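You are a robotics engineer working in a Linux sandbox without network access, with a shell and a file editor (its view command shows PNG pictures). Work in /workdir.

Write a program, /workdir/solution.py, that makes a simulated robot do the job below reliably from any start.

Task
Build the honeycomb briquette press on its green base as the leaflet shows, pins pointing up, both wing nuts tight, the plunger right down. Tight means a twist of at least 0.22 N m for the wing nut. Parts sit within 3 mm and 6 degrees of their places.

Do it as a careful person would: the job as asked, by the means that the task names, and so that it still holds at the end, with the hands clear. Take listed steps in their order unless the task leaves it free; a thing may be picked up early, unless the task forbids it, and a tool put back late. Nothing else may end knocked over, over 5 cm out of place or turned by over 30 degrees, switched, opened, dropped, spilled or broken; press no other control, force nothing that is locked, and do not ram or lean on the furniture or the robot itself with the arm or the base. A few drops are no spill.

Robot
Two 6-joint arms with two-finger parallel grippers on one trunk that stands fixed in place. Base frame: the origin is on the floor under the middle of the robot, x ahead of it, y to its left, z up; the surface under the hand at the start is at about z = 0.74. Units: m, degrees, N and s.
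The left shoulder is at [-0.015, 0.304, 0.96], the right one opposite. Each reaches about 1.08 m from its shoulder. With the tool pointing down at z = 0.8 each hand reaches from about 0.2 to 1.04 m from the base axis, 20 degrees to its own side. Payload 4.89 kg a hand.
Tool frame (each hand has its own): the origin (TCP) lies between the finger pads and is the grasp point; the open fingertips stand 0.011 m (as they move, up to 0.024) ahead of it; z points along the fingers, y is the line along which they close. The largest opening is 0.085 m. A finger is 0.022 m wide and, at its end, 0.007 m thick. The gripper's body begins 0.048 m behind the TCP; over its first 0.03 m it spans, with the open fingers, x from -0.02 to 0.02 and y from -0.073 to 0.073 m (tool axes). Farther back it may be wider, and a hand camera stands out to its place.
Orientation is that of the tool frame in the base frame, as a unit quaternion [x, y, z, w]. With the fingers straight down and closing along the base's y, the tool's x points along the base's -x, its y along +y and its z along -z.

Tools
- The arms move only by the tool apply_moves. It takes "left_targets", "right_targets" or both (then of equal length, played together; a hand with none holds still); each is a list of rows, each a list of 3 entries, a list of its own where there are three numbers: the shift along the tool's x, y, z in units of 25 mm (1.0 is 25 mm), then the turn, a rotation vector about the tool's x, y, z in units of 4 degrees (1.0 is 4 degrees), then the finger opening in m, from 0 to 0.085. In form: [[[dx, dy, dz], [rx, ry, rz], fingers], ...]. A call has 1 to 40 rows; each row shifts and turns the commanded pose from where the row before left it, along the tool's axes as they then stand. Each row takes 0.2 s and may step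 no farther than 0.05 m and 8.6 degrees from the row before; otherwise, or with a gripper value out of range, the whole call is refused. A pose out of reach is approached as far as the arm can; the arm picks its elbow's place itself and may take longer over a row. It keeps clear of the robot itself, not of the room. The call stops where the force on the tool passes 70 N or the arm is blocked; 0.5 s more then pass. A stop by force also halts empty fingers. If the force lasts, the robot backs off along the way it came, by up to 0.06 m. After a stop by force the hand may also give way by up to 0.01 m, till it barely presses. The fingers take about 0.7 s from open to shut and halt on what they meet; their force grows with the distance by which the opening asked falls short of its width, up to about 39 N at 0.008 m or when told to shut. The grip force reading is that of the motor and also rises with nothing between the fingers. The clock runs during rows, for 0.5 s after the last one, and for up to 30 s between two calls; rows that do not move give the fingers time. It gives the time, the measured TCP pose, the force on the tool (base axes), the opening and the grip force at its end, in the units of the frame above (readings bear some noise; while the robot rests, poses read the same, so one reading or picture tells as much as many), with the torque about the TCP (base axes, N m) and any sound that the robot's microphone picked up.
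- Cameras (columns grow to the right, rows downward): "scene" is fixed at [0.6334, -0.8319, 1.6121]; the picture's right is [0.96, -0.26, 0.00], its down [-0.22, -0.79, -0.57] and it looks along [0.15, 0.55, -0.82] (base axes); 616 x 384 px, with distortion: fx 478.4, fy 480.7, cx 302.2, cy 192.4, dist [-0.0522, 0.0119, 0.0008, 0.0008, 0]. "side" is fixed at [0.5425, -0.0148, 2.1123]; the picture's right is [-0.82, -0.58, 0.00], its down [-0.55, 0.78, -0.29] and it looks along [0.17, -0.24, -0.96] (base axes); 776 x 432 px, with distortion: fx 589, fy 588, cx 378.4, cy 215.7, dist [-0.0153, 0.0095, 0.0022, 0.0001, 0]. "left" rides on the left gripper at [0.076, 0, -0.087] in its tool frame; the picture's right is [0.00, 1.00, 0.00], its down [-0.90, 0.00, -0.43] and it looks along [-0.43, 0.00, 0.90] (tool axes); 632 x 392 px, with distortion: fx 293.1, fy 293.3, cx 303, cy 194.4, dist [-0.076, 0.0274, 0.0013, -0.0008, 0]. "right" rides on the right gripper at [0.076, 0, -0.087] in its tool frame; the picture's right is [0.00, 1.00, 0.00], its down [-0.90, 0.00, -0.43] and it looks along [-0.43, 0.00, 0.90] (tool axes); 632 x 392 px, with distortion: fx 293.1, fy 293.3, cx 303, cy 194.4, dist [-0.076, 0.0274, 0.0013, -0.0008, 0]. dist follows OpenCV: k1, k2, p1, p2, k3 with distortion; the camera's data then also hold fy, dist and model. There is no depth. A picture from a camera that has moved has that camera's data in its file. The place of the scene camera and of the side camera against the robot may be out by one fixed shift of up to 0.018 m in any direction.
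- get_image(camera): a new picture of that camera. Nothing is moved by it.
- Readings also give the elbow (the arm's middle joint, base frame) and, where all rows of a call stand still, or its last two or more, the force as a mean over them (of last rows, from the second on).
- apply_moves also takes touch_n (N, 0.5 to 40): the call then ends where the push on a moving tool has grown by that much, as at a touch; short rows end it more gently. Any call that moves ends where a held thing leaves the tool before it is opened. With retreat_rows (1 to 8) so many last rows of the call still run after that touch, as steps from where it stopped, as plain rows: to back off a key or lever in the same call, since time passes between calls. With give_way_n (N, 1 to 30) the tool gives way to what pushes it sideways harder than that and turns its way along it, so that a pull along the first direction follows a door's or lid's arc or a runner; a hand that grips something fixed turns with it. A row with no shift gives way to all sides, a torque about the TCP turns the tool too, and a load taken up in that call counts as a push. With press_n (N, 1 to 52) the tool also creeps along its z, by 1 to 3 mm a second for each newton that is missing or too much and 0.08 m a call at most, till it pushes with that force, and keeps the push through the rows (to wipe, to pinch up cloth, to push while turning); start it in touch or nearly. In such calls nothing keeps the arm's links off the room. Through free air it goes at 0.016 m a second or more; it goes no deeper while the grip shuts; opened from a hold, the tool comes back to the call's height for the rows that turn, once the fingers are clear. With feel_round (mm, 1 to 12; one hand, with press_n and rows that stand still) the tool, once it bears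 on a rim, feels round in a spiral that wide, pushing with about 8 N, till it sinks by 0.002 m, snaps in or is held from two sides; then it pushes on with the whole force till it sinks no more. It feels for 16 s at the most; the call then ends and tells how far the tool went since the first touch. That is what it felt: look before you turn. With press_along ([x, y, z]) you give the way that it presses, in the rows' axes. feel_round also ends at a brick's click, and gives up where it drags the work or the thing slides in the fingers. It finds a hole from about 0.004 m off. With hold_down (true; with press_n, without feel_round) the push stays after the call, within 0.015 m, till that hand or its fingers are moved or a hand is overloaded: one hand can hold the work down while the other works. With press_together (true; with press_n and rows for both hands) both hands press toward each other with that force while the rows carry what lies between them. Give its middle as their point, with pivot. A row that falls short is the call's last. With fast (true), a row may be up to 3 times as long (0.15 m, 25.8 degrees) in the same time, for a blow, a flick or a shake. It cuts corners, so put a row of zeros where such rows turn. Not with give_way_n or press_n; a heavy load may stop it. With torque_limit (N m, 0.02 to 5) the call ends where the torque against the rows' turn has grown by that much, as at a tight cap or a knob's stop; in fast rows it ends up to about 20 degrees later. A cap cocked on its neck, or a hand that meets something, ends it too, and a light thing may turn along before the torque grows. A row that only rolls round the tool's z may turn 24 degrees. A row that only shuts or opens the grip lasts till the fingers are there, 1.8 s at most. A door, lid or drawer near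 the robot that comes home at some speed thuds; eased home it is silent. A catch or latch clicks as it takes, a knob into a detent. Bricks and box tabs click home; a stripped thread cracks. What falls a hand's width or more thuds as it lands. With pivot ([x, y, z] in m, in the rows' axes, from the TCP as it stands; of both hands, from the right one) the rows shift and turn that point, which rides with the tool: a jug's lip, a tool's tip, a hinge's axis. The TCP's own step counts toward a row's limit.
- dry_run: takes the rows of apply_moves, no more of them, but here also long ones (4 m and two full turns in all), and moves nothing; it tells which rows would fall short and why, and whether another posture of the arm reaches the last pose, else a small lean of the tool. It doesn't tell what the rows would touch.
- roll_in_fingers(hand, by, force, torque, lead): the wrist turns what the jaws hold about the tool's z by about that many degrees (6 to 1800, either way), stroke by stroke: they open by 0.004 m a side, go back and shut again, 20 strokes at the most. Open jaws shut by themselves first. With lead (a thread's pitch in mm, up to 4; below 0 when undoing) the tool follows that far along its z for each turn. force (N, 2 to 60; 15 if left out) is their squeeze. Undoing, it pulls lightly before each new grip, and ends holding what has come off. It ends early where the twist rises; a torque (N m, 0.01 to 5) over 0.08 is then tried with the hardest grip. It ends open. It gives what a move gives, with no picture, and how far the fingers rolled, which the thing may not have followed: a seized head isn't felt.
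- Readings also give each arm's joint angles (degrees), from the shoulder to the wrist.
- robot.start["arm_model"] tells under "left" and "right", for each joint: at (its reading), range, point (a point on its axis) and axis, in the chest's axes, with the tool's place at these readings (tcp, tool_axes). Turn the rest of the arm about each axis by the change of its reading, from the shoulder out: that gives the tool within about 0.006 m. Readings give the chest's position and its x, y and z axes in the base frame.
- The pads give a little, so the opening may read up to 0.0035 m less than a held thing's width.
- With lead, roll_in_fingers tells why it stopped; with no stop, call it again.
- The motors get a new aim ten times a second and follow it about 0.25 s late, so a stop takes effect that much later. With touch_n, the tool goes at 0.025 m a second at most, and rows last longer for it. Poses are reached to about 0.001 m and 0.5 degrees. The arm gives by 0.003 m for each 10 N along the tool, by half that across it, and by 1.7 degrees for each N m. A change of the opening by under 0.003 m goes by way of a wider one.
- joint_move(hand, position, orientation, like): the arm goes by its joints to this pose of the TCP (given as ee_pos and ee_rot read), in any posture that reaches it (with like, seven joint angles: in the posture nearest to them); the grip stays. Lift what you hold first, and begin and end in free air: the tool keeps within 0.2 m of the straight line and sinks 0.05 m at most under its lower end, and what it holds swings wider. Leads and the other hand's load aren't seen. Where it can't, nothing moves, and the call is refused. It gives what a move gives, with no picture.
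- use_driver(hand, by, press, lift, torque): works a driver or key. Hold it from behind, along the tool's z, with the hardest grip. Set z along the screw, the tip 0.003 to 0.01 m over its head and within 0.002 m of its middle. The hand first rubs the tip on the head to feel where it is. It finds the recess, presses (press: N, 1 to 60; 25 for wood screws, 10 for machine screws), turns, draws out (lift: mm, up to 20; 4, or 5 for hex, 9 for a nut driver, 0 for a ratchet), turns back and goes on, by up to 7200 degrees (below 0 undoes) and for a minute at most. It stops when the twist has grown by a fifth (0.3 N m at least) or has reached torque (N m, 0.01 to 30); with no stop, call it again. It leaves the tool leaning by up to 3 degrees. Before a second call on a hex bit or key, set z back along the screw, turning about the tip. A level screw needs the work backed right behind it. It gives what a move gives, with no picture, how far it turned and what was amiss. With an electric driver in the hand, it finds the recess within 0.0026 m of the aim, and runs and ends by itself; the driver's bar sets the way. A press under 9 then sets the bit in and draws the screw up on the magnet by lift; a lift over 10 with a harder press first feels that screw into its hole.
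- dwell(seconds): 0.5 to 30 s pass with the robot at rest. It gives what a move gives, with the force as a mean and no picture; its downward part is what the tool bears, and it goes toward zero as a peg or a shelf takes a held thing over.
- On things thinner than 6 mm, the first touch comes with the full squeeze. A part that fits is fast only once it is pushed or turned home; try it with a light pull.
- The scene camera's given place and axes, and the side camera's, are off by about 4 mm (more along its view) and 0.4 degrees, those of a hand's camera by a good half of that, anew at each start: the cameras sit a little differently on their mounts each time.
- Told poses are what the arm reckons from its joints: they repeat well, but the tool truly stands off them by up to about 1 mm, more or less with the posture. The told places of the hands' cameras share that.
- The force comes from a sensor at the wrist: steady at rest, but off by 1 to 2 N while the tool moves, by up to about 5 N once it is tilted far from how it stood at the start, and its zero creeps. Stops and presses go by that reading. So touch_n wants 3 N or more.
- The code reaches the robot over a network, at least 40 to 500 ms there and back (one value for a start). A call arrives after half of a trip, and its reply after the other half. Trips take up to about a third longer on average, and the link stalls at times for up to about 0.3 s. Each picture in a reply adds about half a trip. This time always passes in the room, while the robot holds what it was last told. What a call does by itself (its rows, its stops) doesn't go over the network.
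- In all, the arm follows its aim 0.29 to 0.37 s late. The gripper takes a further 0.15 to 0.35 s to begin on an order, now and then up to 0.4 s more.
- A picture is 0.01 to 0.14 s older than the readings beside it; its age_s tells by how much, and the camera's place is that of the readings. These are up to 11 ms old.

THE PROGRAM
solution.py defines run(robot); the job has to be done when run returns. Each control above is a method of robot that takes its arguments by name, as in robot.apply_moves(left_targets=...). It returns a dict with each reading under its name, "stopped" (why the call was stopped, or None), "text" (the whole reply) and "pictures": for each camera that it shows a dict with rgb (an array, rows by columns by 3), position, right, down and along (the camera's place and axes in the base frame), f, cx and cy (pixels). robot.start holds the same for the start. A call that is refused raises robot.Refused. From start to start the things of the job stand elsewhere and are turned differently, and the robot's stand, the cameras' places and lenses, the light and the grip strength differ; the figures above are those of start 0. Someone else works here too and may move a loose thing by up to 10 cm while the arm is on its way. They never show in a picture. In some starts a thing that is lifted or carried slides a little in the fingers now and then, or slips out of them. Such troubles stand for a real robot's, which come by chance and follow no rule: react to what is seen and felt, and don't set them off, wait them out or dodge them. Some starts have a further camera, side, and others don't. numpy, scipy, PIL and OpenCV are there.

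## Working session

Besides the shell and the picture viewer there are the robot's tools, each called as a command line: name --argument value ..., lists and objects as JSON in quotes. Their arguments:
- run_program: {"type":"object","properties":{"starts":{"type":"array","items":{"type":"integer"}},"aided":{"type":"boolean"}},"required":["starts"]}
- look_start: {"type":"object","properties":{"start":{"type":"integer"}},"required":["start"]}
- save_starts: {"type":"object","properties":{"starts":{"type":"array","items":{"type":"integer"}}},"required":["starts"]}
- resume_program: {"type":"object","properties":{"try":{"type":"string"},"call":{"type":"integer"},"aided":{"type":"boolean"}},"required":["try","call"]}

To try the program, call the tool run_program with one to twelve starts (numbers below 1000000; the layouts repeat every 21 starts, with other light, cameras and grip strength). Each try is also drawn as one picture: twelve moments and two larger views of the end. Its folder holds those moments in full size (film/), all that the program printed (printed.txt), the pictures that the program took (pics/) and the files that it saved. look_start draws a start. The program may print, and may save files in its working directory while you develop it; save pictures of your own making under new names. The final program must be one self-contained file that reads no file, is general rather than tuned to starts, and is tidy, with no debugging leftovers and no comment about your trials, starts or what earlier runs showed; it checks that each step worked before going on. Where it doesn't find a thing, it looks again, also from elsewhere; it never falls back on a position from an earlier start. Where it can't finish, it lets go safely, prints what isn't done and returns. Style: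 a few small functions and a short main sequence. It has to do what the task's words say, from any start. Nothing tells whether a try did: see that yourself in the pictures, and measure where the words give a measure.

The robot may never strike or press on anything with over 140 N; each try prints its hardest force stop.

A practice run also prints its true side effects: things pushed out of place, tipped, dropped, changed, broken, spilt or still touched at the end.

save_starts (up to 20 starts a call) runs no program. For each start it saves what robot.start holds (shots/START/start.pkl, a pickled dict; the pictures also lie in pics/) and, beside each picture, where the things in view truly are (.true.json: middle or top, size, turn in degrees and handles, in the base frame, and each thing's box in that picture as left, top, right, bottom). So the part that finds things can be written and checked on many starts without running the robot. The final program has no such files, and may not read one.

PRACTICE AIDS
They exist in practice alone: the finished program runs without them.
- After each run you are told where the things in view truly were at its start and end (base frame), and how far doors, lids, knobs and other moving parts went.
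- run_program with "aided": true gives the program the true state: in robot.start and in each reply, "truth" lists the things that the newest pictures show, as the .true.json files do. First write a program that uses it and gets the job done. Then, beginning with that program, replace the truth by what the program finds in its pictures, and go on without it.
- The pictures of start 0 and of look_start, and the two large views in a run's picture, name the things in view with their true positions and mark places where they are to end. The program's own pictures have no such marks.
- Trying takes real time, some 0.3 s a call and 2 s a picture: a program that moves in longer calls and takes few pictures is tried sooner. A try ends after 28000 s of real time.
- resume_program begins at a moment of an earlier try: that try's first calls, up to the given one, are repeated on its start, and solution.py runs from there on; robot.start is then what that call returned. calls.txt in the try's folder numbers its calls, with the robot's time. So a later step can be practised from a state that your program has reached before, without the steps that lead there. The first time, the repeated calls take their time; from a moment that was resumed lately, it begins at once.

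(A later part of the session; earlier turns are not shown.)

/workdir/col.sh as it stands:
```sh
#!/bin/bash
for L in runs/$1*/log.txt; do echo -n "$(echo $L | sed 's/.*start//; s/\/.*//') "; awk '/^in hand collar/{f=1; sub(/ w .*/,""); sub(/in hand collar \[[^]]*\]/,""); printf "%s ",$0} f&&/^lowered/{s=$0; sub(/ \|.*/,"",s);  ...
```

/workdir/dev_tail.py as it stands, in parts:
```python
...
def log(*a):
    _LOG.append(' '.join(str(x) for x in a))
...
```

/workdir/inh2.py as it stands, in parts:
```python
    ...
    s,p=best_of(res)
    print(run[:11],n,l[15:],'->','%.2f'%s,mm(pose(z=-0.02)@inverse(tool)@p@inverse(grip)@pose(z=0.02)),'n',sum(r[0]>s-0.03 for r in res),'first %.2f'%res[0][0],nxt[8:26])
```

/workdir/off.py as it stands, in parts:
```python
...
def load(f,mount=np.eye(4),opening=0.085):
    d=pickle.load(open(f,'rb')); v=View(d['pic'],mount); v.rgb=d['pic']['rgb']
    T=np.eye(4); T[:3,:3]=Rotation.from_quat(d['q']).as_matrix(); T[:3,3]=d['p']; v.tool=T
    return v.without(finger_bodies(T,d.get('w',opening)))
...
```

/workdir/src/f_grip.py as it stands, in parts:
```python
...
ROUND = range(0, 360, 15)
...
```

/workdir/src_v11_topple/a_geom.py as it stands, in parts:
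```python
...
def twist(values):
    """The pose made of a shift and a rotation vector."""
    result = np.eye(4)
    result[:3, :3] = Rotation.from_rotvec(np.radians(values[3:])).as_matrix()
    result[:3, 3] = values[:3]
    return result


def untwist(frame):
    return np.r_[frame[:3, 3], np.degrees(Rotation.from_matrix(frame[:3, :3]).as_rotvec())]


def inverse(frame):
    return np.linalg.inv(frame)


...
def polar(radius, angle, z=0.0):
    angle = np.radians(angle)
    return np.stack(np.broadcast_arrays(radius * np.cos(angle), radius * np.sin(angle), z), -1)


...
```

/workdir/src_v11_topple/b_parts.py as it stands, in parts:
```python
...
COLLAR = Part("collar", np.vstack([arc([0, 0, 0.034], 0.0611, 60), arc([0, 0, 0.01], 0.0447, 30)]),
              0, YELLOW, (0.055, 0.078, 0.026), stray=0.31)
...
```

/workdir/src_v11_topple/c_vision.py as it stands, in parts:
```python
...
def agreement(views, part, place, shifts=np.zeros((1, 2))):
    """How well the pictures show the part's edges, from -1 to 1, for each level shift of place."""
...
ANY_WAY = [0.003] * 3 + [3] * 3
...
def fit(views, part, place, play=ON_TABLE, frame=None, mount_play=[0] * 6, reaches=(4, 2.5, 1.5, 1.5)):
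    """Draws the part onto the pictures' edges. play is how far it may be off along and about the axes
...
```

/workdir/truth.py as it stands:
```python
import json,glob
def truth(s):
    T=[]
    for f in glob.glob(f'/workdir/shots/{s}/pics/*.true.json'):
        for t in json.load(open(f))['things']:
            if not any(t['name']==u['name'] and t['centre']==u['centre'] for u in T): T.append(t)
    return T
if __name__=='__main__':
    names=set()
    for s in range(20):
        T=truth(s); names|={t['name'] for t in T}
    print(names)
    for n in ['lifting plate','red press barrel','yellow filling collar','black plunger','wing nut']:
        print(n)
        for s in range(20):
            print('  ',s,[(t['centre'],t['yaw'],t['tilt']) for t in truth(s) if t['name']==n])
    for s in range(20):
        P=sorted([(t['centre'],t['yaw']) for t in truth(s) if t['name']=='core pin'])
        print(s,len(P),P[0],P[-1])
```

View /workdir/runs/034_start63/film.png

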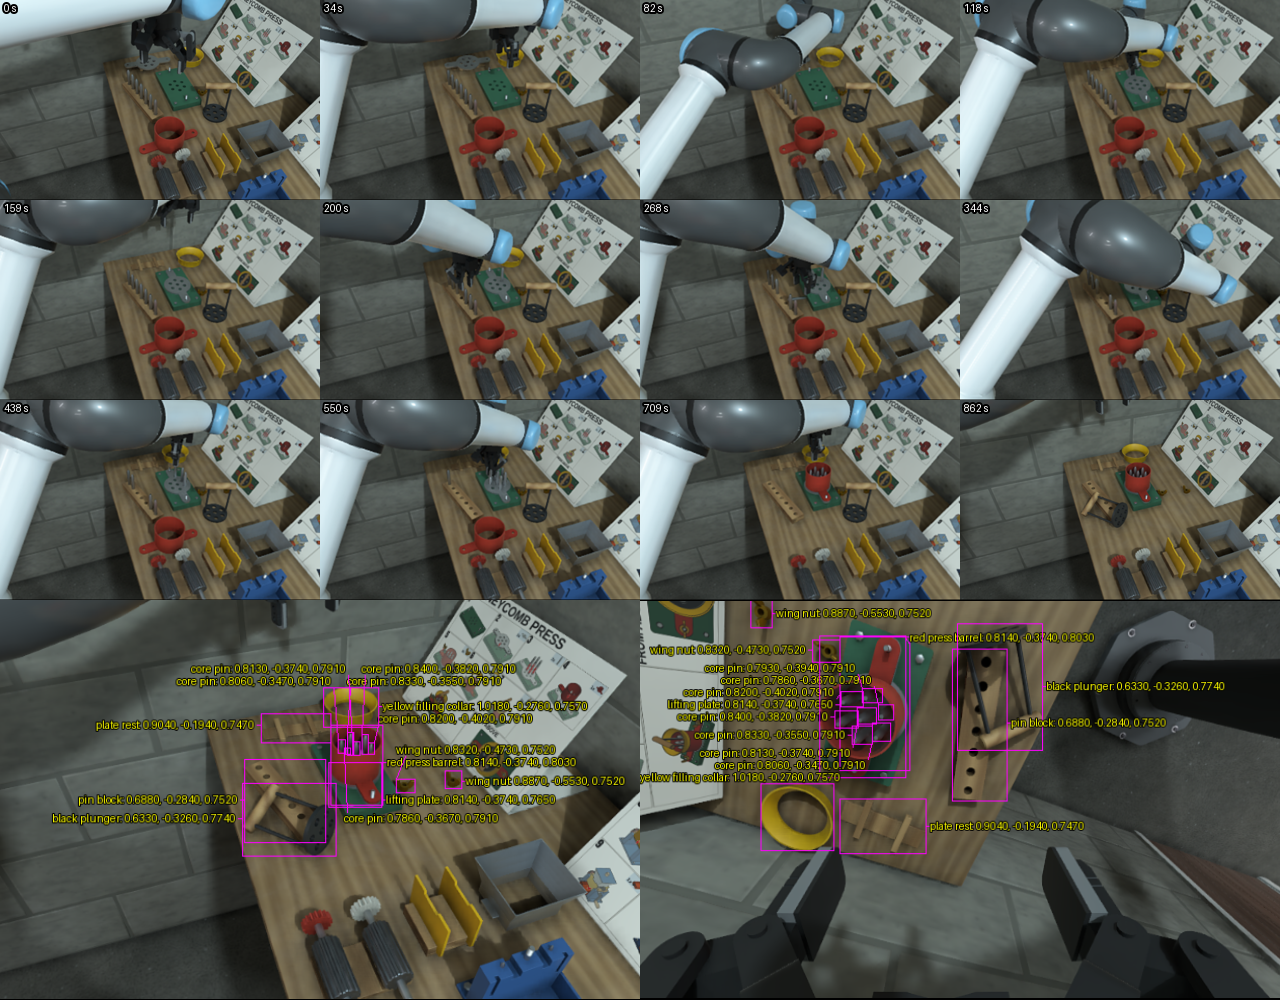

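```bash
cd /workdir && grep -n "TROUBLE plunger" runs/034_start63/log.txt; grep -B22 "TROUBLE plunger" runs/034_start63/log.txt | cut -c1-200; echo; for d in runs/032_start51; do grep -B14 -A2 "TROUBLE plunger" $d/log.txt | cut -c1-200; done; echo; grep -c "placed plunger" runs/03[0124]*/log.txt | tr '\n' ' '; grep "TROUBLE \(plunger\|barrel\|collar\|lifting\)" runs/0[23]*/log.txt | cut -c1-120
```

```text
427:TROUBLE plunger it slipped out of the fingers
  #291 apply 17 {'press_n': 8} t733.6 [0.7801, -0.409, 0.8615] F [-4.0, -2.0, 9.1] T [-0.06, 0.1, 0.01] w 0.0 21.8 q6 35.5 
press barrel 0.0 [-4.  -2.   9.1]
  #292 apply 2  t734.7 [0.7809, -0.4076, 0.8872] F [0.1, 0.2, -1.1] T [-0.03, 0.03, -0.01] w 0.0 21.9 q6 35.5 
plunger gap -0.0043883389806263495
take plunger [   0.7555   -0.5499    0.7398   -0.       -0.     -155.4396] margin 0.0150 lean 0 way [ 0.     0.     0.117  0.     0.    90.   ]
  #293 apply 11  t737.7 [0.755, -0.5494, 0.9227] F [0.1, 0.8, -0.5] T [-0.12, 0.05, 0.0] w 0.04 0.1 q6 44.1 
  #294 apply 2  t738.8 [0.7548, -0.5493, 0.9185] F [0.6, 0.1, -0.4] T [-0.02, 0.1, 0.01] w 0.04 0.1 q6 44.1 
  #295 apply 2  t740.0 [0.7552, -0.5502, 0.9143] F [0.5, 0.0, -0.9] T [0.0, 0.09, 0.01] w 0.04 0.1 q6 44.0 
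  #296 apply 2  t741.1 [0.7565, -0.5498, 0.9106] F [-0.3, 0.0, -0.4] T [-0.02, -0.02, 0.0] w 0.04 0.0 q6 44.1 
  #297 picture
relook plunger [0.6447] [-0.7 -0.1 0.0 | 0.0 0.0 0.4]
  #298 apply 9 {'touch_n': 8} t743.8 [0.756, -0.5498, 0.8803] F [-0.2, 0.4, -0.1] T [-0.05, -0.01, 0.01] w 0.04 0.0 q6 43.6 
  #299 apply 2  t745.3 [0.7559, -0.5498, 0.8804] F [-0.1, 0.1, -0.5] T [0.01, -0.06, -0.01] w 0.0216 26.4 q6 43.6 
easiest plunger [   0.5682   -0.4531    0.7398   -0.       -0.     -162.4263] margin 0.0150
  #300 apply 5  t747.0 [0.7563, -0.5499, 0.8967] F [-0.4, 0.5, 1.3] T [-0.14, -0.05, 0.01] w 0.0204 26.5 q6 43.6 
route plunger foot 0.846 11
  #301 apply 16  t751.0 [0.568, -0.4532, 0.9848] F [0.3, 0.6, -5.1] T [-0.09, 0.06, 0.01] w 0.0204 26.7 q6 53.7 
  #302 picture
in hand plunger [0.26 0.64] [1.5 0.8 12.9 | 0.2 -0.2 0.2] w 0.0204 grip [0.00024, 0.00052, 0.14061, 127.15414, -127.12254, 0.25347]
  #303 apply 7 {'touch_n': 6} t754.0 [0.568, -0.4547, 0.995] F [-0.2, 0.4, -4.6] T [-0.07, -0.03, -0.01] w 0.0204 26.8 q6 53.5 
  #304 apply 4 {'touch_n': 6} t755.6 [0.5682, -0.4548, 0.9917] F [0.3, 0.0, -4.7] T [0.0, 0.06, 0.01] w 0.0204 26.9 q6 52.8 
  #305 apply 40 {'touch_n': 6} t759.5 [0.5684, -0.455, 0.9721] F [0.3, 0.3, -1.1] T [-0.04, 0.04, 0.0] w 0.0 21.9 q6 52.8 stopped in row 17 (right hand): the held thing left the tool; the commanded po
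TROUBLE plunger it slipped out of the fingers

plunger gap 0.006953452954232858
take plunger [   0.802    -0.5533    0.74     -0.       -0.     -151.668 ] margin 0.0150 lean 0 way [ 0.     0.     0.117  0.     0.    90.   ]
  #226 apply 11  t561.3 [0.8022, -0.5537, 0.9225] F [0.1, -0.5, 0.6] T [0.07, 0.01, 0.01] w 0.04 0.0 q6 41.0 
  #227 apply 2  t562.5 [0.8021, -0.5536, 0.9184] F [0.1, -0.3, 0.4] T [0.03, 0.01, 0.0] w 0.04 0.0 q6 41.5 
  #228 apply 2  t563.7 [0.8019, -0.5537, 0.9141] F [0.0, -0.6, 0.3] T [0.08, 0.0, 0.0] w 0.04 0.1 q6 41.5 
  #229 apply 2  t564.9 [0.8021, -0.5536, 0.9107] F [-0.1, -0.3, 0.4] T [0.05, -0.02, 0.01] w 0.04 0.1 q6 41.5 
  #230 picture
relook plunger [0.6415] [-0.2 -0.4 0.0 | 0.0 0.0 0.4]
  #231 apply 9 {'touch_n': 8} t567.7 [0.8022, -0.5538, 0.8805] F [0.2, -0.8, 0.3] T [0.12, 0.02, 0.0] w 0.04 0.0 q6 41.0 
  #232 apply 2  t569.4 [0.8022, -0.5537, 0.8805] F [-0.7, -0.9, 1.3] T [0.06, 0.02, -0.02] w 0.0215 43.2 q6 41.0 
easiest plunger [   0.638    -0.4536    0.74     -0.       -0.     -155.6046] margin 0.0150
  #233 apply 5  t571.2 [0.8022, -0.5537, 0.8958] F [-0.2, -0.6, -4.0] T [0.08, -0.04, 0.0] w 0.0215 43.6 q6 41.0 
route plunger foot 0.846 14
  #234 apply 19  t573.8 [0.742, -0.5385, 0.9858] F [0.2, -0.6, 0.1] T [0.08, 0.02, 0.01] w 0.0 35.3 q6 42.0 stopped in row 10 (right hand): the held thing left the tool; the commanded pose is now the 
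TROUBLE plunger it slipped out of the fingers
LOST plunger [   0.7409   -0.538     0.8453   -0.4446    0.0006 -152.7858]
  #235 apply 2  t575.6 [0.7425, -0.5384, 0.9862] F [-0.2, -0.4, 0.4] T [0.05, -0.04, 0.0] w 0.036 0.0 q6 42.0 

runs/030_start40/log.txt:1 runs/030_start41/log.txt:2 runs/030_start42/log.txt:2 runs/030_start43/log.txt:1 runs/030_start44/log.txt:1 runs/030_start45/log.txt:1 runs/030_start46/log.txt:1 runs/030_start47/log.txt:2 runs/030_start48/log.txt:1 runs/030_start49/log.txt:2 runs/031_start50/log.txt:1 runs/031_start51/log.txt:2 runs/031_start52/log.txt:1 runs/031_start53/log.txt:1 runs/031_start54/log.txt:1 runs/031_start55/log.txt:1 runs/031_start56/log.txt:1 runs/031_start57/log.txt:1 runs/031_start58/log.txt:1 runs/031_start59/log.txt:0 runs/031_start60/log.txt:1 runs/031_start61/log.txt:1 runs/032_start33/log.txt:1 runs/032_start51/log.txt:0 runs/032_start52/log.txt:1 runs/032_start54/log.txt:1 runs/032_start57/log.txt:1 runs/032_start59/log.txt:1 runs/034_start62/log.txt:2 runs/034_start63/log.txt:0 runs/034_start64/log.txt:1 runs/034_start65/log.txt:1 runs/020_start23/log.txt:TROUBLE collar the fingers met something
runs/020_start23/log.txt:TROUBLE collar the fingers met something
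runs/020_start23/log.txt:TROUBLE collar the fingers did not close on it properly
runs/020_start23/log.txt:TROUBLE collar the fingers did not close on it properly
runs/020_start23/log.txt:TROUBLE collar the fingers did not close on it properly
runs/020_start24/log.txt:TROUBLE collar the fingers met something
runs/020_start24/log.txt:TROUBLE collar the fingers met something
runs/020_start24/log.txt:TROUBLE collar the fingers did not close on it properly
runs/020_start24/log.txt:TROUBLE collar the fingers did not close on it properly
runs/020_start24/log.txt:TROUBLE collar the fingers did not close on it properly
runs/020_start26/log.txt:TROUBLE plunger it is no longer there
runs/021_start22/log.txt:TROUBLE lifting plate dropped on purpose
runs/021_start23/log.txt:TROUBLE lifting plate dropped on purpose
runs/021_start23/log.txt:TROUBLE lifting plate it slipped out of the fingers
runs/021_start23/log.txt:TROUBLE barrel dropped on purpose
runs/021_start24/log.txt:TROUBLE lifting plate dropped on purpose
runs/021_start24/log.txt:TROUBLE barrel dropped on purpose
runs/021_start24/log.txt:TROUBLE collar dropped on purpose
runs/021_start25/log.txt:TROUBLE lifting plate dropped on purpose
runs/021_start25/log.txt:TROUBLE barrel dropped on purpose
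runs/021_start25/log.txt:TROUBLE barrel it does not go in
runs/021_start25/log.txt:TROUBLE collar dropped on purpose
runs/021_start25/log.txt:TROUBLE plunger dropped on purpose
runs/021_start26/log.txt:TROUBLE lifting plate dropped on purpose
runs/021_start26/log.txt:TROUBLE barrel dropped on purpose
runs/021_start26/log.txt:TROUBLE plunger it is no longer there
runs/021_start26/log.txt:TROUBLE collar dropped on purpose
runs/021_start26/log.txt:TROUBLE plunger dropped on purpose
runs/021_start27/log.txt:TROUBLE lifting plate dropped on purpose
runs/021_start27/log.txt:TROUBLE barrel dropped on purpose
runs/021_start27/log.txt:TROUBLE collar dropped on purpose
runs/021_start27/log.txt:TROUBLE collar the fingers did not close on it properly
runs/024_start28/log.txt:TROUBLE lifting plate it slipped out of the fingers
runs/024_start28/log.txt:TROUBLE lifting plate it slipped out of the fingers
runs/026_start33/log.txt:TROUBLE barrel it is no longer there
runs/026_start33/log.txt:TROUBLE barrel it does not go in
runs/026_start36/log.txt:TROUBLE collar it is no longer there
runs/026_start37/log.txt:TROUBLE plunger it does not go in
runs/026_start37/log.txt:TROUBLE plunger it does not go in
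runs/026_start37/log.txt:TROUBLE plunger it does not go in
runs/026_start37/log.txt:TROUBLE plunger it does not go in
runs/026_start38/log.txt:TROUBLE plunger it does not go in
runs/030_start46/log.txt:TROUBLE collar it is no longer there
runs/032_start51/log.txt:TROUBLE plunger it slipped out of the fingers
runs/033_start51/log.txt:TROUBLE plunger the hand met something
runs/033_start51/log.txt:TROUBLE plunger the fingers did not close on it properly
runs/033_start51/log.txt:TROUBLE plunger the hand met something
runs/033_start51/log.txt:TROUBLE plunger the hand met something
runs/033_start51/log.txt:TROUBLE plunger the fingers did not close on it properly
runs/033_start51/log.txt:TROUBLE plunger the fingers did not close on it properly
runs/033_start58/log.txt:TROUBLE plunger the fingers did not close on it properly
runs/033_start58/log.txt:TROUBLE plunger it slipped out of the fingers
runs/033_start58/log.txt:TROUBLE plunger the fingers did not close on it properly
runs/033_start58/log.txt:TROUBLE plunger the hand did not get to its goal
runs/033_start58/log.txt:TROUBLE plunger it slipped out of the fingers
runs/033_start58/log.txt:TROUBLE plunger the hand did not get to its goal
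runs/034_start63/log.txt:TROUBLE plunger it slipped out of the fingers
```

```bash
cd /workdir && awk '/^in hand collar/{f=1} f{print}' runs/034_start64/log.txt | cut -c1-200 | head -90
```

```text
in hand collar [0.7  0.72] [-0.0 0.7 1.6 | 0.3 0.1 0.7] w 0.0053 grip [-0.00047, -0.037, 0.06436, 0.10338, -174.43186, 43.52924]
  #349 apply 3 {'touch_n': 6} t843.3 [0.8308, -0.2777, 0.8933] F [-0.1, -0.9, -0.5] T [0.14, -0.03, 0.01] w 0.0053 32.0 q6 -7.6 
  #350 apply 4 {'touch_n': 6} t844.8 [0.8306, -0.2776, 0.8891] F [0.1, -0.9, -1.0] T [0.11, -0.02, 0.02] w 0.0053 33.0 q6 -7.6 
  #351 apply 36 {'touch_n': 6} t851.9 [0.8317, -0.2789, 0.8675] F [0.0, -0.9, 0.6] T [0.11, -0.12, 0.06] w 0.0053 32.7 q6 -7.8 stopped in row 33 (right hand): TOUCH
lowered [0.8 -1.2 -1.7 | 0.1 -0.1 -0.1] [ 0.  -0.9  0.6] [ 0.11 -0.12  0.06]
  #352 apply 2  t853.5 [0.8317, -0.279, 0.8675] F [0.0, -0.6, 0.1] T [0.06, -0.01, -0.01] w 0.0121 0.1 q6 -7.8 
  #353 apply 6  t855.4 [0.825, -0.2565, 0.9113] F [0.2, -1.0, -0.6] T [0.07, -0.03, -0.03] w 0.0121 0.2 q6 -5.8 
  #354 picture
placed collar [0.8557] [0.3 -0.4 -0.6 | -0.3 -0.0 -0.0]
  #355 picture
cocked [0.8587] [0.3 0.1 0.8 | 1.0 1.8 -0.0]
take collar [ 0.8476 -0.3386  0.828   0.      0.     14.9494] margin 0.0088 lean 28 way [  0.       0.0515   0.018  -28.       0.       0.    ]
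  #356 apply 12  t859.1 [0.8272, -0.2644, 0.9054] F [0.3, -0.8, 0.4] T [0.12, -0.01, -0.01] w 0.02 0.1 q6 -5.6 
  #357 apply 2  t860.2 [0.8271, -0.2644, 0.9013] F [0.0, -0.9, 0.4] T [0.13, -0.01, 0.0] w 0.02 0.0 q6 -5.6 
  #358 apply 2  t861.3 [0.8284, -0.2638, 0.8973] F [-0.2, -1.4, 0.2] T [0.17, -0.01, 0.03] w 0.02 0.2 q6 -5.6 
  #359 apply 2  t862.5 [0.8273, -0.2641, 0.8935] F [-0.1, -1.1, 0.4] T [0.15, -0.04, 0.03] w 0.02 0.1 q6 -5.6 
  #360 picture
relook collar [0.838] [0.3 0.0 0.0 | 0.0 0.0 -0.0]
  #361 apply 9 {'touch_n': 8} t865.2 [0.8311, -0.2785, 0.8675] F [-0.2, -0.8, 0.5] T [0.09, -0.05, 0.03] w 0.02 0.1 q6 -6.8 
  #362 apply 2  t867.1 [0.8307, -0.2778, 0.8678] F [0.4, -1.8, 1.3] T [0.13, -0.01, 0.03] w 0.0053 32.4 q6 -6.8 
easiest collar [ 0.8476 -0.3386  0.828   0.      0.     14.9494] margin 0.0094
  #363 apply 5  t869.0 [0.8305, -0.2779, 0.8822] F [0.4, -0.8, -1.3] T [0.07, 0.01, -0.03] w 0.0053 32.3 q6 -6.8 
route collar foot 0.862 2
  #364 apply 4  t870.5 [0.8306, -0.2776, 0.8961] F [-0.2, -0.5, -0.4] T [0.09, -0.03, 0.02] w 0.0053 32.2 q6 -6.8 
  #365 picture
in hand collar [0.75 0.75] [0.1 -1.3 -0.1 | -0.3 -0.1 0.1] w 0.0053 grip [-0.00097, -0.03694, 0.06487, 0.01398, 174.54291, -43.71323]
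  #366 apply 4 {'touch_n': 6} t872.5 [0.8304, -0.2765, 0.8915] F [0.0, -1.4, -0.4] T [0.18, -0.04, 0.02] w 0.0053 32.6 q6 -6.5 
  #367 apply 4 {'touch_n': 6} t874.0 [0.8301, -0.2764, 0.8873] F [0.1, -0.7, -0.2] T [0.14, 0.0, -0.01] w 0.0053 33.3 q6 -6.5 
  #368 apply 36 {'touch_n': 6} t880.0 [0.8303, -0.2759, 0.8709] F [1.2, -2.4, 0.5] T [-0.02, -0.11, 0.0] w 0.0053 32.9 q6 -6.4 stopped in row 27 (right hand): TOUCH
lowered [0.4 0.4 4.5 | -0.6 -0.3 -0.1] [ 1.2 -2.4  0.5] [-0.02 -0.11  0.  ]
  #369 apply 19 {'touch_n': 6} t883.3 [0.8303, -0.2771, 0.868] F [0.7, -1.5, 1.4] T [0.05, -0.09, 0.07] w 0.0053 32.2 q6 -7.0 stopped in row 14 (right hand): TOUCH
lowered [0.1 -0.1 0.6 | 0.3 0.3 0.2] [ 0.7 -1.5  1.4] [ 0.05 -0.09  0.07]
  #370 apply 2  t884.8 [0.8298, -0.2763, 0.8679] F [0.2, -0.8, 0.0] T [0.08, -0.01, -0.02] w 0.0121 0.1 q6 -6.9 
  #371 apply 7  t887.0 [0.8238, -0.2543, 0.9119] F [0.3, -2.0, -1.2] T [0.15, -0.01, -0.04] w 0.0121 0.1 q6 -5.0 
  #372 picture
placed collar [0.858] [-0.3 0.1 -0.6 | -0.4 0.1 -0.0]
  #373 picture
cocked [0.8526] [0.5 0.1 0.1 | 0.5 1.8 -0.0]
take plunger [  0.7999  -0.5489   0.74     0.       0.     152.5026] margin 0.0150 lean 0 way [ 0.     0.     0.117  0.     0.    90.   ]
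  #374 apply 25  t893.1 [0.7998, -0.5488, 0.922] F [0.2, -0.2, -0.1] T [0.05, 0.03, 0.02] w 0.04 0.1 q6 97.2 
  #375 apply 2  t894.3 [0.8, -0.5486, 0.9179] F [0.5, 0.4, -0.1] T [-0.05, 0.05, 0.03] w 0.04 0.1 q6 97.2 
  #376 apply 2  t895.4 [0.7998, -0.5485, 0.9142] F [0.5, 0.2, 0.0] T [-0.03, 0.05, 0.03] w 0.04 0.1 q6 97.4 
  #377 apply 2  t896.5 [0.7998, -0.5486, 0.9108] F [0.5, 0.1, -0.4] T [-0.01, 0.07, 0.01] w 0.04 0.1 q6 97.4 
  #378 picture
relook plunger [0.6721] [-0.9 -0.6 0.0 | 0.0 0.0 -0.4]
  #379 apply 9 {'touch_n': 8} t899.2 [0.8006, -0.5482, 0.881] F [0.4, 0.4, -0.2] T [-0.06, 0.04, 0.03] w 0.04 0.0 q6 97.9 
  #380 apply 2  t900.8 [0.8006, -0.5484, 0.8812] F [0.8, -0.8, 0.2] T [0.02, 0.05, 0.02] w 0.0216 34.7 q6 97.9 
easiest plunger [   0.8476   -0.3386    0.768    -0.       -0.     -135.0506] margin 0.0150
  #381 apply 5  t902.5 [0.8004, -0.5481, 0.8954] F [0.4, -0.3, -4.5] T [0.03, 0.05, 0.0] w 0.0216 34.7 q6 97.9 
route plunger foot 0.877 11
  #382 apply 17  t906.9 [0.8479, -0.3382, 1.0148] F [0.0, -0.4, -4.0] T [0.07, -0.03, 0.03] w 0.0216 34.8 q6 41.5 
  #383 picture
in hand plunger [0.66 0.68] [1.5 0.2 0.2 | 0.1 -0.4 0.4] w 0.0216 grip [0.00022, 0.00044, 0.14121, 127.01002, -127.19463, 0.08776]
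  #384 apply 3 {'touch_n': 6} t909.1 [0.8485, -0.3394, 1.0117] F [0.2, -0.2, -4.0] T [0.05, 0.01, 0.03] w 0.0216 34.8 q6 40.8 
  #385 apply 4 {'touch_n': 6} t910.7 [0.8487, -0.3395, 1.0073] F [0.4, -0.5, -3.5] T [0.07, 0.03, 0.02] w 0.0216 35.0 q6 40.8 
  #386 apply 40 {'touch_n': 6} t915.9 [0.8479, -0.3393, 0.9789] F [0.7, 0.0, -2.2] T [0.06, 0.16, 0.01] w 0.0216 34.8 q6 40.8 stopped in row 23 (right hand): TOUCH
lowered [0.7 -1.2 69.5 | -0.2 -0.2 -0.1] [ 0.7  0.  -2.2] [0.06 0.16 0.01]
  #387 apply 40 {'touch_n': 6} t924.6 [0.8486, -0.3395, 0.9286] F [0.2, -0.2, -3.5] T [0.04, 0.05, 0.04] w 0.0216 35.2 q6 40.9 
  #388 apply 22 {'touch_n': 6} t928.8 [0.8486, -0.3387, 0.9095] F [0.3, 0.3, -1.8] T [-0.03, 0.08, 0.01] w 0.0216 35.0 q6 41.0 stopped in row 18 (right hand): TOUCH
lowered [-1.0 0.7 0.1 | 0.5 0.1 -0.1] [ 0.3  0.3 -1.8] [-0.03  0.08  0.01]
  #389 apply 2  t930.3 [0.8486, -0.3388, 0.9095] F [0.0, 0.0, -0.2] T [0.0, -0.01, 0.02] w 0.0361 0.1 q6 40.9 
  #390 apply 6  t932.2 [0.848, -0.3392, 0.959] F [0.3, 0.0, -0.8] T [-0.01, 0.0, 0.02] w 0.0361 0.1 q6 40.9 
  #391 picture
placed plunger [0.5113] [0.1 0.2 -0.5 | 0.2 -0.4 0.0]
  #392 apply 28  t939.3 [0.8333, -0.3244, 0.9503] F [0.6, -0.1, 0.0] T [0.04, 0.07, 0.02] w 0.0 28.5 q6 -137.7 
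  #393 apply 21 {'touch_n': 5} t943.9 [0.8331, -0.3244, 0.9345] F [-0.1, 0.1, 0.9] T [-0.02, 0.01, 0.0] w 0.0 28.1 q6 -138.1 stopped in row 20 (right hand): TOUCH
press plunger -0.2 [-0.1  0.1  0.9]
  #394 apply 3  t945.3 [0.8336, -0.3244, 0.9648] F [0.7, 0.1, -1.0] T [-0.01, 0.07, 0.02] w 0.0 28.1 q6 -137.7 
  #395 apply 28  t951.6 [0.8617, -0.3533, 0.949] F [0.3, 0.5, 0.0] T [-0.07, 0.05, 0.0] w 0.0 27.9 q6 40.5 
  #396 apply 20 {'touch_n': 5} t956.3 [0.8618, -0.3531, 0.9346] F [0.7, 0.4, 0.5] T [-0.09, 0.06, 0.02] w 0.0 28.1 q6 40.5 stopped in row 20 (right hand): TOUCH
press plunger -0.1 [0.7 0.4 0.5]
  #397 apply 3  t957.7 [0.8616, -0.353, 0.9643] F [0.5, -0.1, -0.8] T [0.04, 0.04, 0.02] w 0.0 27.6 q6 40.5 
  #398 apply 5  t959.4 [0.8619, -0.3531, 1.0648] F [0.7, 0.4, -0.4] T [-0.07, 0.1, 0.02] w 0.0 27.9 q6 40.5 
```

```bash
cd /workdir && ls -lt *.py | head -8; for f in cj.py ci.py; do echo "--- $f"; cat $f; done; ./col.sh 031; ./col.sh 032
```

```text
-rw-r--r-- 1 agent agent 77716 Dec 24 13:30 solution.py
-rw-r--r-- 1 agent agent  1265 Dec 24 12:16 x10.py
-rw-r--r-- 1 agent agent  1094 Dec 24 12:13 cj.py
-rw-r--r-- 1 agent agent   995 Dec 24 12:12 ci.py
-rw-r--r-- 1 agent agent  1905 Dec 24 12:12 ch.py
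-rw-r--r-- 1 agent agent   819 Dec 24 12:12 cg.py
-rw-r--r-- 1 agent agent   850 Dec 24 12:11 cf.py
-rw-r--r-- 1 agent agent   732 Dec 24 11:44 wb.py
--- cj.py
exec(open('ch.py').read().split('def table')[0])
from dataclasses import replace
from truth import truth
def u(a,b): x=untwist(inverse(a)@b); return np.r_[x[:3]*1e3,x[3:5]]
C=np.array([[t['centre'] for t in truth(s) if 'collar' in t['name']][0] for s in range(20) if any('collar' in t['name'] for t in truth(s))])
for rt,zt,rh,zh in [(0.0617,0.033,0.0447,0.010),(0.0612,0.034,0.0447,0.010),(0.0612,0.0335,0.0447,0.010),(0.0612,0.033,0.0447,0.010),(0.0608,0.034,0.0447,0.010),(0.0617,0.0325,0.0447,0.010),(0.0614,0.033,0.045,0.010)]:
    p=replace(COLLAR,edges=np.vstack([arc([0,0,zt],rt,60),arc([0,0,zh],rh,30)])); P=[];R=[];S=[]
    for sv,v,T,pv,seat in sets:
        T=fit(sv,p,T); r=fit([v],p,search([v],p,T,0.003,3)); c=C[np.linalg.norm(C[:,:2]-T[:2,3],axis=1).argmin()]
        t=T.copy(); t[:2,3]=c[:2]
        if apart(t,T)<0.004: R.append(np.r_[u(t,T)[:2],u(t,r)[:2],agreement([v],p,r),agreement(sv,p,T)])
        if pv: r=fit([pv],p,seat,ANY_WAY); P.append(np.r_[u(seat,r),agreement([pv],p,r)])
    print(rt,zt,rh,'survey/relook',np.mean(R,0).round(2),'placed',np.mean(P,0).round(2))
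--- ci.py
exec(open('ch.py').read().split('def table')[0])
from dataclasses import replace
V={'A':COLLAR.edges,
'B':np.vstack([arc([0,0,0.034],0.062,60),arc([0,0,0.010],0.045,30)]),
'C':np.vstack([arc([0,0,0.0335],0.0617,60),arc([0,0,0.010],0.045,30)]),
'D':np.vstack([arc([0,0,0.0335],0.0617,60),arc([0,0,0.010],0.0447,30)]),
'E':np.vstack([arc([0,0,0.034],0.0617,60),arc([0,0,0.034],0.0588,60),arc([0,0,0.010],0.0447,30)]),
'F':np.vstack([arc([0,0,0.033],0.0617,60),arc([0,0,0.010],0.0447,30)]),
}
def u(a,b): x=untwist(inverse(a)@b); return np.r_[x[:3]*1e3,x[3:5]]
for k,e in V.items():
    p=replace(COLLAR,edges=e); P=[];R=[];S=[]
    for sv,v,T,pv,seat in sets:
        T=fit(sv,p,T); r=fit([v],p,search([v],p,T,0.003,3)); R.append(np.r_[u(T,r)[:2],agreement([v],p,r),agreement(sv,p,T)])
        if pv: r=fit([pv],p,seat,ANY_WAY); P.append(np.r_[u(seat,r),agreement([pv],p,r)])
    print(k,'relook',np.mean(R,0).round(2),np.std(R,0).round(2)[:2],'placed',np.mean(P,0).round(2),np.std(P,0).round(2))
50 [-0.9 0.0 1.0 | -0.4 0.3 -0.7] -1.2 P [0.8667] [0.9 -0.4 -2.1 | 0.2 0.1 0.0] plunger 1 0.5
51 [-0.5 -0.6 0.7 | -0.7 -0.3 -0.3] 1.3 P [0.674] [-0.1 2.2 2.3 | -1.4 2.3 0.0] plunger 44 83.0
52 [-1.5 -0.1 2.6 | -0.4 1.1 -0.8] 1.7 P [0.647] [-0.8 2.1 2.1 | -0.6 1.3 -0.0] plunger 1 0.5
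53 [-2.1 0.2 2.9 | -0.6 0.6 -0.8] 2.1 P [0.8339] [0.6 -0.4 -1.8 | 0.2 0.2 0.0] plunger 1 1.1
54 [-0.6 -0.3 3.0 | -0.3 -0.0 -0.0] 2.6 P [0.6423] [1.0 -1.6 -1.7 | -1.9 -0.7 0.0] plunger 1 -0.1
55 [-1.0 0.0 3.0 | 0.0 1.0 -0.5] -1.7 P [0.8533] [1.0 -0.6 -2.2 | 0.2 0.0 0.0] plunger 8 72.7
56 [-0.9 -0.1 0.5 | -0.3 -0.3 -0.6] -0.2 P [0.8447] [0.3 -0.7 -1.8 | -0.0 0.0 0.0] plunger 7 72.4
57 [-0.1 -0.3 0.8 | -0.6 -0.1 -0.0] 2.1 P [0.6602] [-0.6 1.0 2.1 | -0.7 0.1 -0.0] plunger 1 -0.2
58 [-0.7 -0.6 0.3 | -0.5 -0.0 -0.5] -0.6 P [0.8736] [0.8 -0.9 -1.9 | 0.1 -0.1 0.0] plunger 3 69.4
59 plunger 
60 [-0.7 -0.6 0.6 | -0.7 -0.3 -0.4] -0.6 P [0.8192] [0.5 -1.2 -1.8 | -0.0 0.0 0.0] plunger 1 0.1
61 [-0.2 -0.3 0.7 | -0.6 -0.2 -0.1] 3.3 P [0.8448] [1.2 -1.1 -1.7 | 0.2 0.2 0.0] plunger 3 72.9
33 [-1.0 -0.1 0.6 | -0.3 -0.3 -0.7] 5.7 4.2 2.6 -0.8 P [0.8482] [1.2 -0.8 -2.0 | 0.2 0.3 0.0] plunger 3 69.1
51 plunger 
52 [-1.1 0.2 2.8 | -0.8 0.6 -0.1] -2.9 P [0.853] [1.3 -0.1 -2.0 | 0.1 -0.2 0.0] plunger 1 0.4
54 [-2.0 -0.2 1.6 | -1.1 1.0 -0.1] 1.3 -0.7 P [0.6707] [-1.0 1.2 2.0 | 0.2 -0.2 -0.0] plunger 3 69.7
57 [-0.0 -0.3 0.7 | -0.7 -0.4 0.0] -0.7 P [0.859] [0.5 -1.3 -2.0 | 0.2 -0.2 0.0] plunger 1 -1.2
59 [-0.8 -0.0 0.8 | -1.0 -0.1 -0.5] 5.9 -1.0 P [0.8559] [0.8 -1.3 -1.8 | 0.1 0.2 0.0] plunger 2 69.8
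```

```bash
cd /workdir && cat ch.py; cat dev_tail.py | head -60; awk '/^in hand collar/{f=1} f{print}' runs/031_start51/log.txt | grep -vE "^  #" | cut -c1-150 | head -80 | awk 'NR<14 || NR>45'
```

```text
import re,glob
from off import *
num=lambda l:[float(x) for x in re.findall(r'-?\d+\.?\d*(?:e-?\d+)?',l[l.index('[')+1:l.index(']')])]
sets=[]
for d in sorted(glob.glob('runs/03[01]*')):
    L=open(d+'/log.txt').read().split('\n')
    pl=[l for l in L if l.startswith('placed collar')]
    if not pl or any('TROUBLE collar' in l for l in L): continue
    def pic(key):
        i=[k for k,l in enumerate(L) if l.startswith(key)][0]
        n=int(L[i-1].split('#')[1].split()[0]); f=f'{d}/p{n:03d}.pkl'; return load(f,pickle.load(open(f,'rb'))['mount'])
    v=pic('relook collar'); pics=[int(l.split('#')[1].split()[0]) for l in L if l.endswith('picture')][:8]
    sets.append(([load(f'{d}/p{n:03d}.pkl',v.mount) for n in pics],v,twist(num([l for l in L if l.startswith('take collar')][0])),
       pic('placed collar') if num(pl[0])[0]>0.8 else None,twist(num([l for l in L if l.startswith('easiest collar')][0]))))
print(len(sets))
def table(views_places,R,Z,name):
    S=np.zeros((len(Z),len(R)))
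    for i,z in enumerate(Z):
        for j,r in enumerate(R):
            p=Part('c',arc([0,0,z],r,90),0); t=[]
            for v,T in views_places:
                _,px,nm=v.outline(p,T)
                if len(px)<10: continue
                a,b=(np.log(sample(v.light,(px+s*nm)[None],cv2.INTER_CUBIC)[0].clip(0)+0.004) for s in (-0.5,0.5)); t.append(np.linalg.norm(a-b,axis=1).clip(0,0.6).mean())
            S[i,j]=np.mean(t)
    print(name); print('     ',' '.join('%5.1f'%(r*1e3) for r in R))
    for z,s in zip(Z,S): print('%5.1f'%(z*1e3),' '.join('%5.2f'%x for x in s))
VP=[(s[1],s[2]) for s in sets]+[(s[3],s[4]) for s in sets if s[3]]+[(v,s[2]) for s in sets[:8] for v in s[0]]
table(VP,np.arange(0.058,0.0636,0.0005),np.arange(0.030,0.0356,0.0005),'top')
table(VP,np.arange(0.0435,0.0476,0.0005),np.arange(0.008,0.0156,0.001),'throat')
pickle.dump(sets,open('/tmp/sets.pkl','wb')) if 0 else None


# ---- development wrapper
import pickle, traceback, os
np.set_printoptions(precision=4, suppress=True, linewidth=200)
_LOG = []
def log(*a):
    _LOG.append(' '.join(str(x) for x in a))
def mm(T):
    d = untwist(T); return '[%.1f %.1f %.1f | %.1f %.1f %.1f]' % (*(d[:3] * 1e3), *d[3:])
class _Spy:
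    def __init__(s, r): s.Refused = r.Refused; s.r = r; s.start = r.start; s.n = 0; s.last = r.start
    def __getattr__(s, name):
        f = getattr(s.r, name)
        def g(**k):
            s.n += 1
            out = f(**k)
            if name == 'get_image':
                pic = out['pictures'][k['camera']]; L = s.last
                pickle.dump(dict(pic=pic, p=L['right_ee_pos'], q=L['right_ee_rot'], w=L['right_gripper_width'], mount=_H[0].mount if _H else None), open('p%03d.pkl' % s.n, 'wb'))
                log('  #%d picture' % s.n)
            elif name == 'dry_run': log('  #%d dry' % s.n, out['text'][:200])
            else:
                s.last = out
                o = {a: b for a, b in k.items() if a != 'right_targets'}
                extra = [l for l in out['text'].split('\n') if not l.startswith(('left', 'right', 'chest', 'time'))]
                log('  #%d' % s.n, name[:5], len(k.get('right_targets', [])), o or '', 't%.1f' % out['time'], out['right_ee_pos'], 'F', out['right_force'], 'T', out['right_ft_torque'], 'w', out['right_gripper_width'], out['right_gripper_force'], 'q6', out['right_joint angles'][-1], ' '.join(extra).replace('the force on the tool changed by as much as was asked; the commanded pose now lies on the row\'s line, as far along as the tool got', 'TOUCH')[:400])
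            return out
        return g
_H = []
_init = Hand.__init__
def _init2(self, robot): _init(self, robot); _H.append(self)
Hand.__init__ = _init2
_run = run
def run(robot):
    try: _run(_Spy(robot))
    except Exception:
        log(traceback.format_exc()); print(traceback.format_exc()[-600:])
    finally: open('log.txt', 'w').write('\n'.join(_LOG) + '\n')
in hand collar [0.71 0.71] [-0.5 -0.6 0.7 | -0.7 -0.3 -0.3] w 0.006 grip [-6e-05, -0.03697, 0.06344, -0.43709, -174.24526, 43.55925]
lowered [0.6 0.8 1.3 | -1.1 0.2 0.1] [-0.6 -1.9  2. ] [-0.13 -0.25  0.19]
placed collar [0.674] [-0.1 2.2 2.3 | -1.4 2.3 0.0]
take plunger [   0.6376   -0.453     0.7399   -0.       -0.     -155.8296] margin 0.0150 lean 0 way [ 0.     0.     0.117  0.     0.    90.   ]
relook plunger [0.6192] [0.0 -0.4 0.0 | 0.0 0.0 0.1]
easiest plunger [   0.8133   -0.3742    0.7679   -0.       -0.     -135.1368] margin 0.0150
route plunger foot 0.877 11
in hand plunger [0.64 0.67] [1.2 0.1 0.2 | 0.1 -0.5 0.1] w 0.0215 grip [0.00066, 0.0002, 0.14022, 127.29982, -127.10004, 0.03779]
lowered [-1.2 -0.8 83.0 | -0.1 0.4 0.1] [ 0.   0.3 -1.3] [0.08 0.02 0.01]
lowered [-0.1 -0.1 80.6 | 0.3 -0.1 -0.2] [-0.1  1.5 -3.3] [ 0.16 -0.06  0.03]
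lowered [1.6 0.7 79.0 | -0.5 -0.4 -0.3] [-0.5  1.4 -3.5] [ 0.27 -0.07  0.02]
lowered [-1.1 0.7 73.6 | 0.4 0.1 0.1] [-0.3 -0.3 -1.9] [ 0.05 -0.05  0.03]
lowered [0.7 -0.6 69.2 | 0.1 -0.1 0.1] [ 0.3 -0.5 -2.4] [0.08 0.01 0.01]
lowered [0.9 -0.6 69.4 | 0.1 -0.1 -0.3] [ 1.4 -0.4 -2.2] [ 0.08 -0.14  0.01]
lowered [1.0 1.7 68.6 | -0.1 -0.1 -0.3] [-0.7  0.  -1.2] [ 0.17 -0.01  0.02]
lowered [-0.8 -0.5 69.5 | 0.5 -0.1 0.4] [-0.3 -1.1 -2. ] [ 0.01 -0.05  0.03]
route plunger foot 0.877 3
in hand plunger [0.69 0.69] [0.2 0.3 -0.4 | -0.5 0.4 0.0] w 0.0215 grip [0.00054, 0.00011, 0.14043, -127.30446, 126.82405, -0.55971]
lowered [-0.2 -0.6 73.7 | -0.3 0.1 -0.3] [-0.2  0.2 -3.7] [-0.04 -0.04  0.02]
lowered [0.1 0.4 73.2 | 0.4 0.2 0.3] [ 0.  -0.1 -2.5] [ 0.08 -0.07  0.03]
lowered [1.0 1.2 73.1 | 0.3 -0.3 0.3] [-0.2 -0.3 -1.5] [0.02 0.   0.01]
lowered [-0.5 -0.3 0.7 | -0.1 0.1 -0.3] [ 0.  -0.3 -2. ] [-0.01 -0.05  0.01]
placed plunger [0.4889] [-0.0 -0.4 -0.4 | -0.5 0.1 -0.3]
press plunger -0.1 [-0.3 -0.6  1.4]
press plunger 0.1 [-0.2 -0.1  0.9]
```

```bash
cd /workdir && cat off.py; cat > ck.py <<'E'
import re,glob
from off import *
num=lambda l:[float(x) for x in re.findall(r'-?\d+\.?\d*(?:e-?\d+)?',l[l.index('[')+1:l.index(']')])]
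for d in sorted(glob.glob('runs/03[0124]*')):
    L=open(d+'/log.txt').read().split('\n')
    for i,l in enumerate(L):
        if l.startswith('easiest collar'): seat=twist(num(l))
        if l.startswith('placed collar'):
            n=int(L[i-1].split('#')[1].split()[0]); f=f'{d}/p{n:03d}.pkl'; views=[load(f,pickle.load(open(f,'rb'))['mount'])]
            gs=[seat]+[seat@twist([0,0,0.004,*lean]) for lean in polar(5,np.array(ROUND))]
            ps=[fit(views,COLLAR,g,ANY_WAY) for g in gs]; sc=[agreement(views,COLLAR,p)[0] for p in ps]; k=int(np.argmax(sc))
            lv=fit(views,COLLAR,seat,[0.002,0.002,0.001,0,0,0])
            u=lambda p:(untwist(inverse(seat)@p)*[1e3,1e3,1e3,1,1,1])[:5].round(1)
            print(d[5:],'level %.2f'%agreement(views,COLLAR,lv)[0],'first %.2f'%sc[0],u(ps[0]),'best %.2f'%sc[k],u(ps[k]))
E
python3 ck.py
```

```text
import pickle,time,glob
for f in sorted(glob.glob('/workdir/src/[a-c]_*.py')): exec(compile(open(f).read(),f,'exec'))
from truth import truth
np.set_printoptions(precision=4,suppress=True,linewidth=170)
def load(f,mount=np.eye(4),opening=0.085):
    d=pickle.load(open(f,'rb')); v=View(d['pic'],mount); v.rgb=d['pic']['rgb']
    T=np.eye(4); T[:3,:3]=Rotation.from_quat(d['q']).as_matrix(); T[:3,3]=d['p']; v.tool=T
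    return v.without(finger_bodies(T,d.get('w',opening)))
def draw(v,items,z=3,crop=True,pad=15):
    im=cv2.resize(v.rgb[:,:,::-1],None,fx=z,fy=z,interpolation=cv2.INTER_CUBIC); im=(255*(im/255.)**0.7).astype(np.uint8)
    im[...,0]=np.where(cv2.resize(v.free,None,fx=z,fy=z)<0.5,np.minimum(im[...,0].astype(int)+60,255),im[...,0])
    U=np.vstack([v.outline(p,T)[1] for p,T in items]+[np.zeros((0,2))]); U=(U+0.5)*z-0.5
    for u in U: cv2.circle(im,(int(round(u[0])),int(round(u[1]))),1+z//6,(255,0,255),-1)
    if not crop or not len(U): return im
    lo=np.maximum(U.min(0)-pad*z,0).astype(int); hi=(U.max(0)+pad*z).astype(int); return im[lo[1]:hi[1],lo[0]:hi[0]]
def tile(ims,out,cols=3,w=620,h=None):
    h=h or w; M=np.zeros(((len(ims)+cols-1)//cols*h,cols*w,3),np.uint8)
    for k,im in enumerate(ims):
        s=min(w/im.shape[1],h/im.shape[0]); im=cv2.resize(im,None,fx=s,fy=s,interpolation=cv2.INTER_AREA)[:h,:w]
        r,c=divmod(k,cols); M[r*h:r*h+im.shape[0],c*w:c*w+im.shape[1]]=im
    cv2.imwrite(out,M)Traceback (most recent call last):
  File "/workdir/ck.py", line 10, in <module>
    gs=[seat]+[seat@twist([0,0,0.004,*lean]) for lean in polar(5,np.array(ROUND))]
                                                                          ^^^^^
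NameError: name 'ROUND' is not defined
```

```bash
cd /workdir && sed -i 's/np.array(ROUND)/np.arange(0,360,15)/' ck.py && python3 ck.py
```

```text
030_start40 level 0.88 first 0.88 [ 0.7  0.1 -0.1 -0.4 -0.1] best 0.88 [ 0.7  0.1 -0.1 -0.4 -0.1]
030_start41 level 0.83 first 0.83 [-0.5 -0.1 -0.3 -0.3 -0.2] best 0.83 [-0.5 -0.1 -0.3 -0.3 -0.2]
030_start42 level 0.86 first 0.86 [ 0.4  0.  -0.1 -0.5 -0.3] best 0.86 [ 0.4  0.  -0.1 -0.5 -0.3]
030_start43 level 0.87 first 0.87 [-0.8 -0.3 -0.6 -0.1 -0.2] best 0.87 [-0.8 -0.3 -0.6 -0.1 -0.2]
030_start44 level 0.86 first 0.85 [0.3 0.7 0.  1.1 0.8] best 0.85 [0.3 0.7 0.  1.1 0.8]
030_start45 level 0.87 first 0.88 [-0.1 -0.1 -0.7 -0.4 -0.1] best 0.88 [-0.1 -0.1 -0.7 -0.4 -0.1]
030_start46 level 0.86 first 0.86 [-0.7 -0.1 -0.8 -0.1  0. ] best 0.86 [-0.7 -0.1 -0.8 -0.1  0. ]
030_start47 level 0.85 first 0.85 [ 0.1 -0.5 -0.7 -0.2 -0.1] best 0.85 [ 0.1 -0.5 -0.7 -0.2 -0.1]
030_start48 level 0.87 first 0.84 [ 0.  -1.2 -1.4  1.3 -0.2] best 0.84 [ 0.  -1.2 -1.4  1.3 -0.2]
030_start49 level 0.86 first 0.86 [-0.2  0.  -0.7 -0.1 -0.2] best 0.86 [-0.2  0.  -0.7 -0.1 -0.2]
031_start50 level 0.88 first 0.89 [-0.1  0.7 -0.8 -0.1 -0.1] best 0.89 [-0.1  0.7 -0.8 -0.1 -0.1]
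031_start51 level 0.58 first 0.71 [-0.3  1.7  3.5 -1.9  1.5] best 0.85 [ 0.2  0.3  4.  -7.   0.3]
031_start52 level 0.55 first 0.69 [-0.8  1.2  3.3 -1.8 -0. ] best 0.86 [-0.3  0.4  4.6 -6.4 -1.2]
031_start53 level 0.86 first 0.86 [-0.2  0.7 -0.5 -0.2  0. ] best 0.86 [-0.2  0.7 -0.5 -0.2  0. ]
031_start54 level 0.60 first 0.72 [ 0.9 -1.   1.1 -3.4 -1.8] best 0.87 [-0.6 -0.1  4.9 -5.3 -4.7]
031_start55 level 0.87 first 0.88 [-0.   0.7 -0.7 -0.1 -0.1] best 0.88 [-0.   0.7 -0.7 -0.1 -0.1]
031_start56 level 0.87 first 0.87 [-0.7  0.8 -0.2 -0.3 -0. ] best 0.87 [-0.7  0.8 -0.2 -0.3 -0. ]
031_start57 level 0.59 first 0.70 [-0.9  0.9  4.1 -0.9  0. ] best 0.88 [ 0.3 -0.4  4.6 -5.7 -3.2]
031_start58 level 0.89 first 0.89 [-0.1  0.4 -0.5 -0.2 -0.2] best 0.89 [-0.1  0.4 -0.5 -0.2 -0.2]
031_start60 level 0.83 first 0.82 [-0.2 -1.2 -0.5  1.1  0. ] best 0.83 [-0.1 -0.4  0.6 -0.2  2.1]
031_start61 level 0.85 first 0.85 [ 0.3 -0.  -0.3 -0.2 -0. ] best 0.85 [ 0.3 -0.  -0.3 -0.2 -0. ]
032_start33 level 0.85 first 0.85 [ 0.4  0.3 -0.6 -0.2 -0. ] best 0.85 [ 0.4  0.3 -0.6 -0.2 -0. ]
032_start52 level 0.87 first 0.87 [ 0.6  0.3 -1.1 -0.4 -0.5] best 0.87 [ 0.6  0.3 -1.1 -0.4 -0.5]
032_start54 level 0.61 first 0.67 [ 1.4  0.   0.8 -1.4 -1.2] best 0.87 [-0.  -0.2  4.4 -4.7 -4. ]
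032_start57 level 0.87 first 0.87 [-0.4  0.1 -0.4 -0.1 -0.3] best 0.87 [-0.4  0.1 -0.4 -0.1 -0.3]
032_start59 level 0.89 first 0.89 [-0.  -0.2 -0.5 -0.2  0.1] best 0.89 [-0.  -0.2 -0.5 -0.2  0.1]
034_start62 level 0.86 first 0.86 [ 0.6 -0.3 -0.7 -0.2 -0.1] best 0.86 [ 0.6 -0.3 -0.7 -0.2 -0.1]
034_start64 level 0.86 first 0.86 [ 0.2 -0.4 -0.6 -0.3 -0. ] best 0.87 [ 0.4 -0.   0.7  0.9  1.8]
034_start64 level 0.85 first 0.86 [-0.4  0.2 -0.5 -0.3  0.2] best 0.86 [ 0.6 -0.   0.   0.5  1.8]
034_start65 level 0.87 first 0.87 [-0.3 -0.5 -0.3 -0.4 -0. ] best 0.87 [-0.3 -0.5 -0.3 -0.4 -0. ]
```

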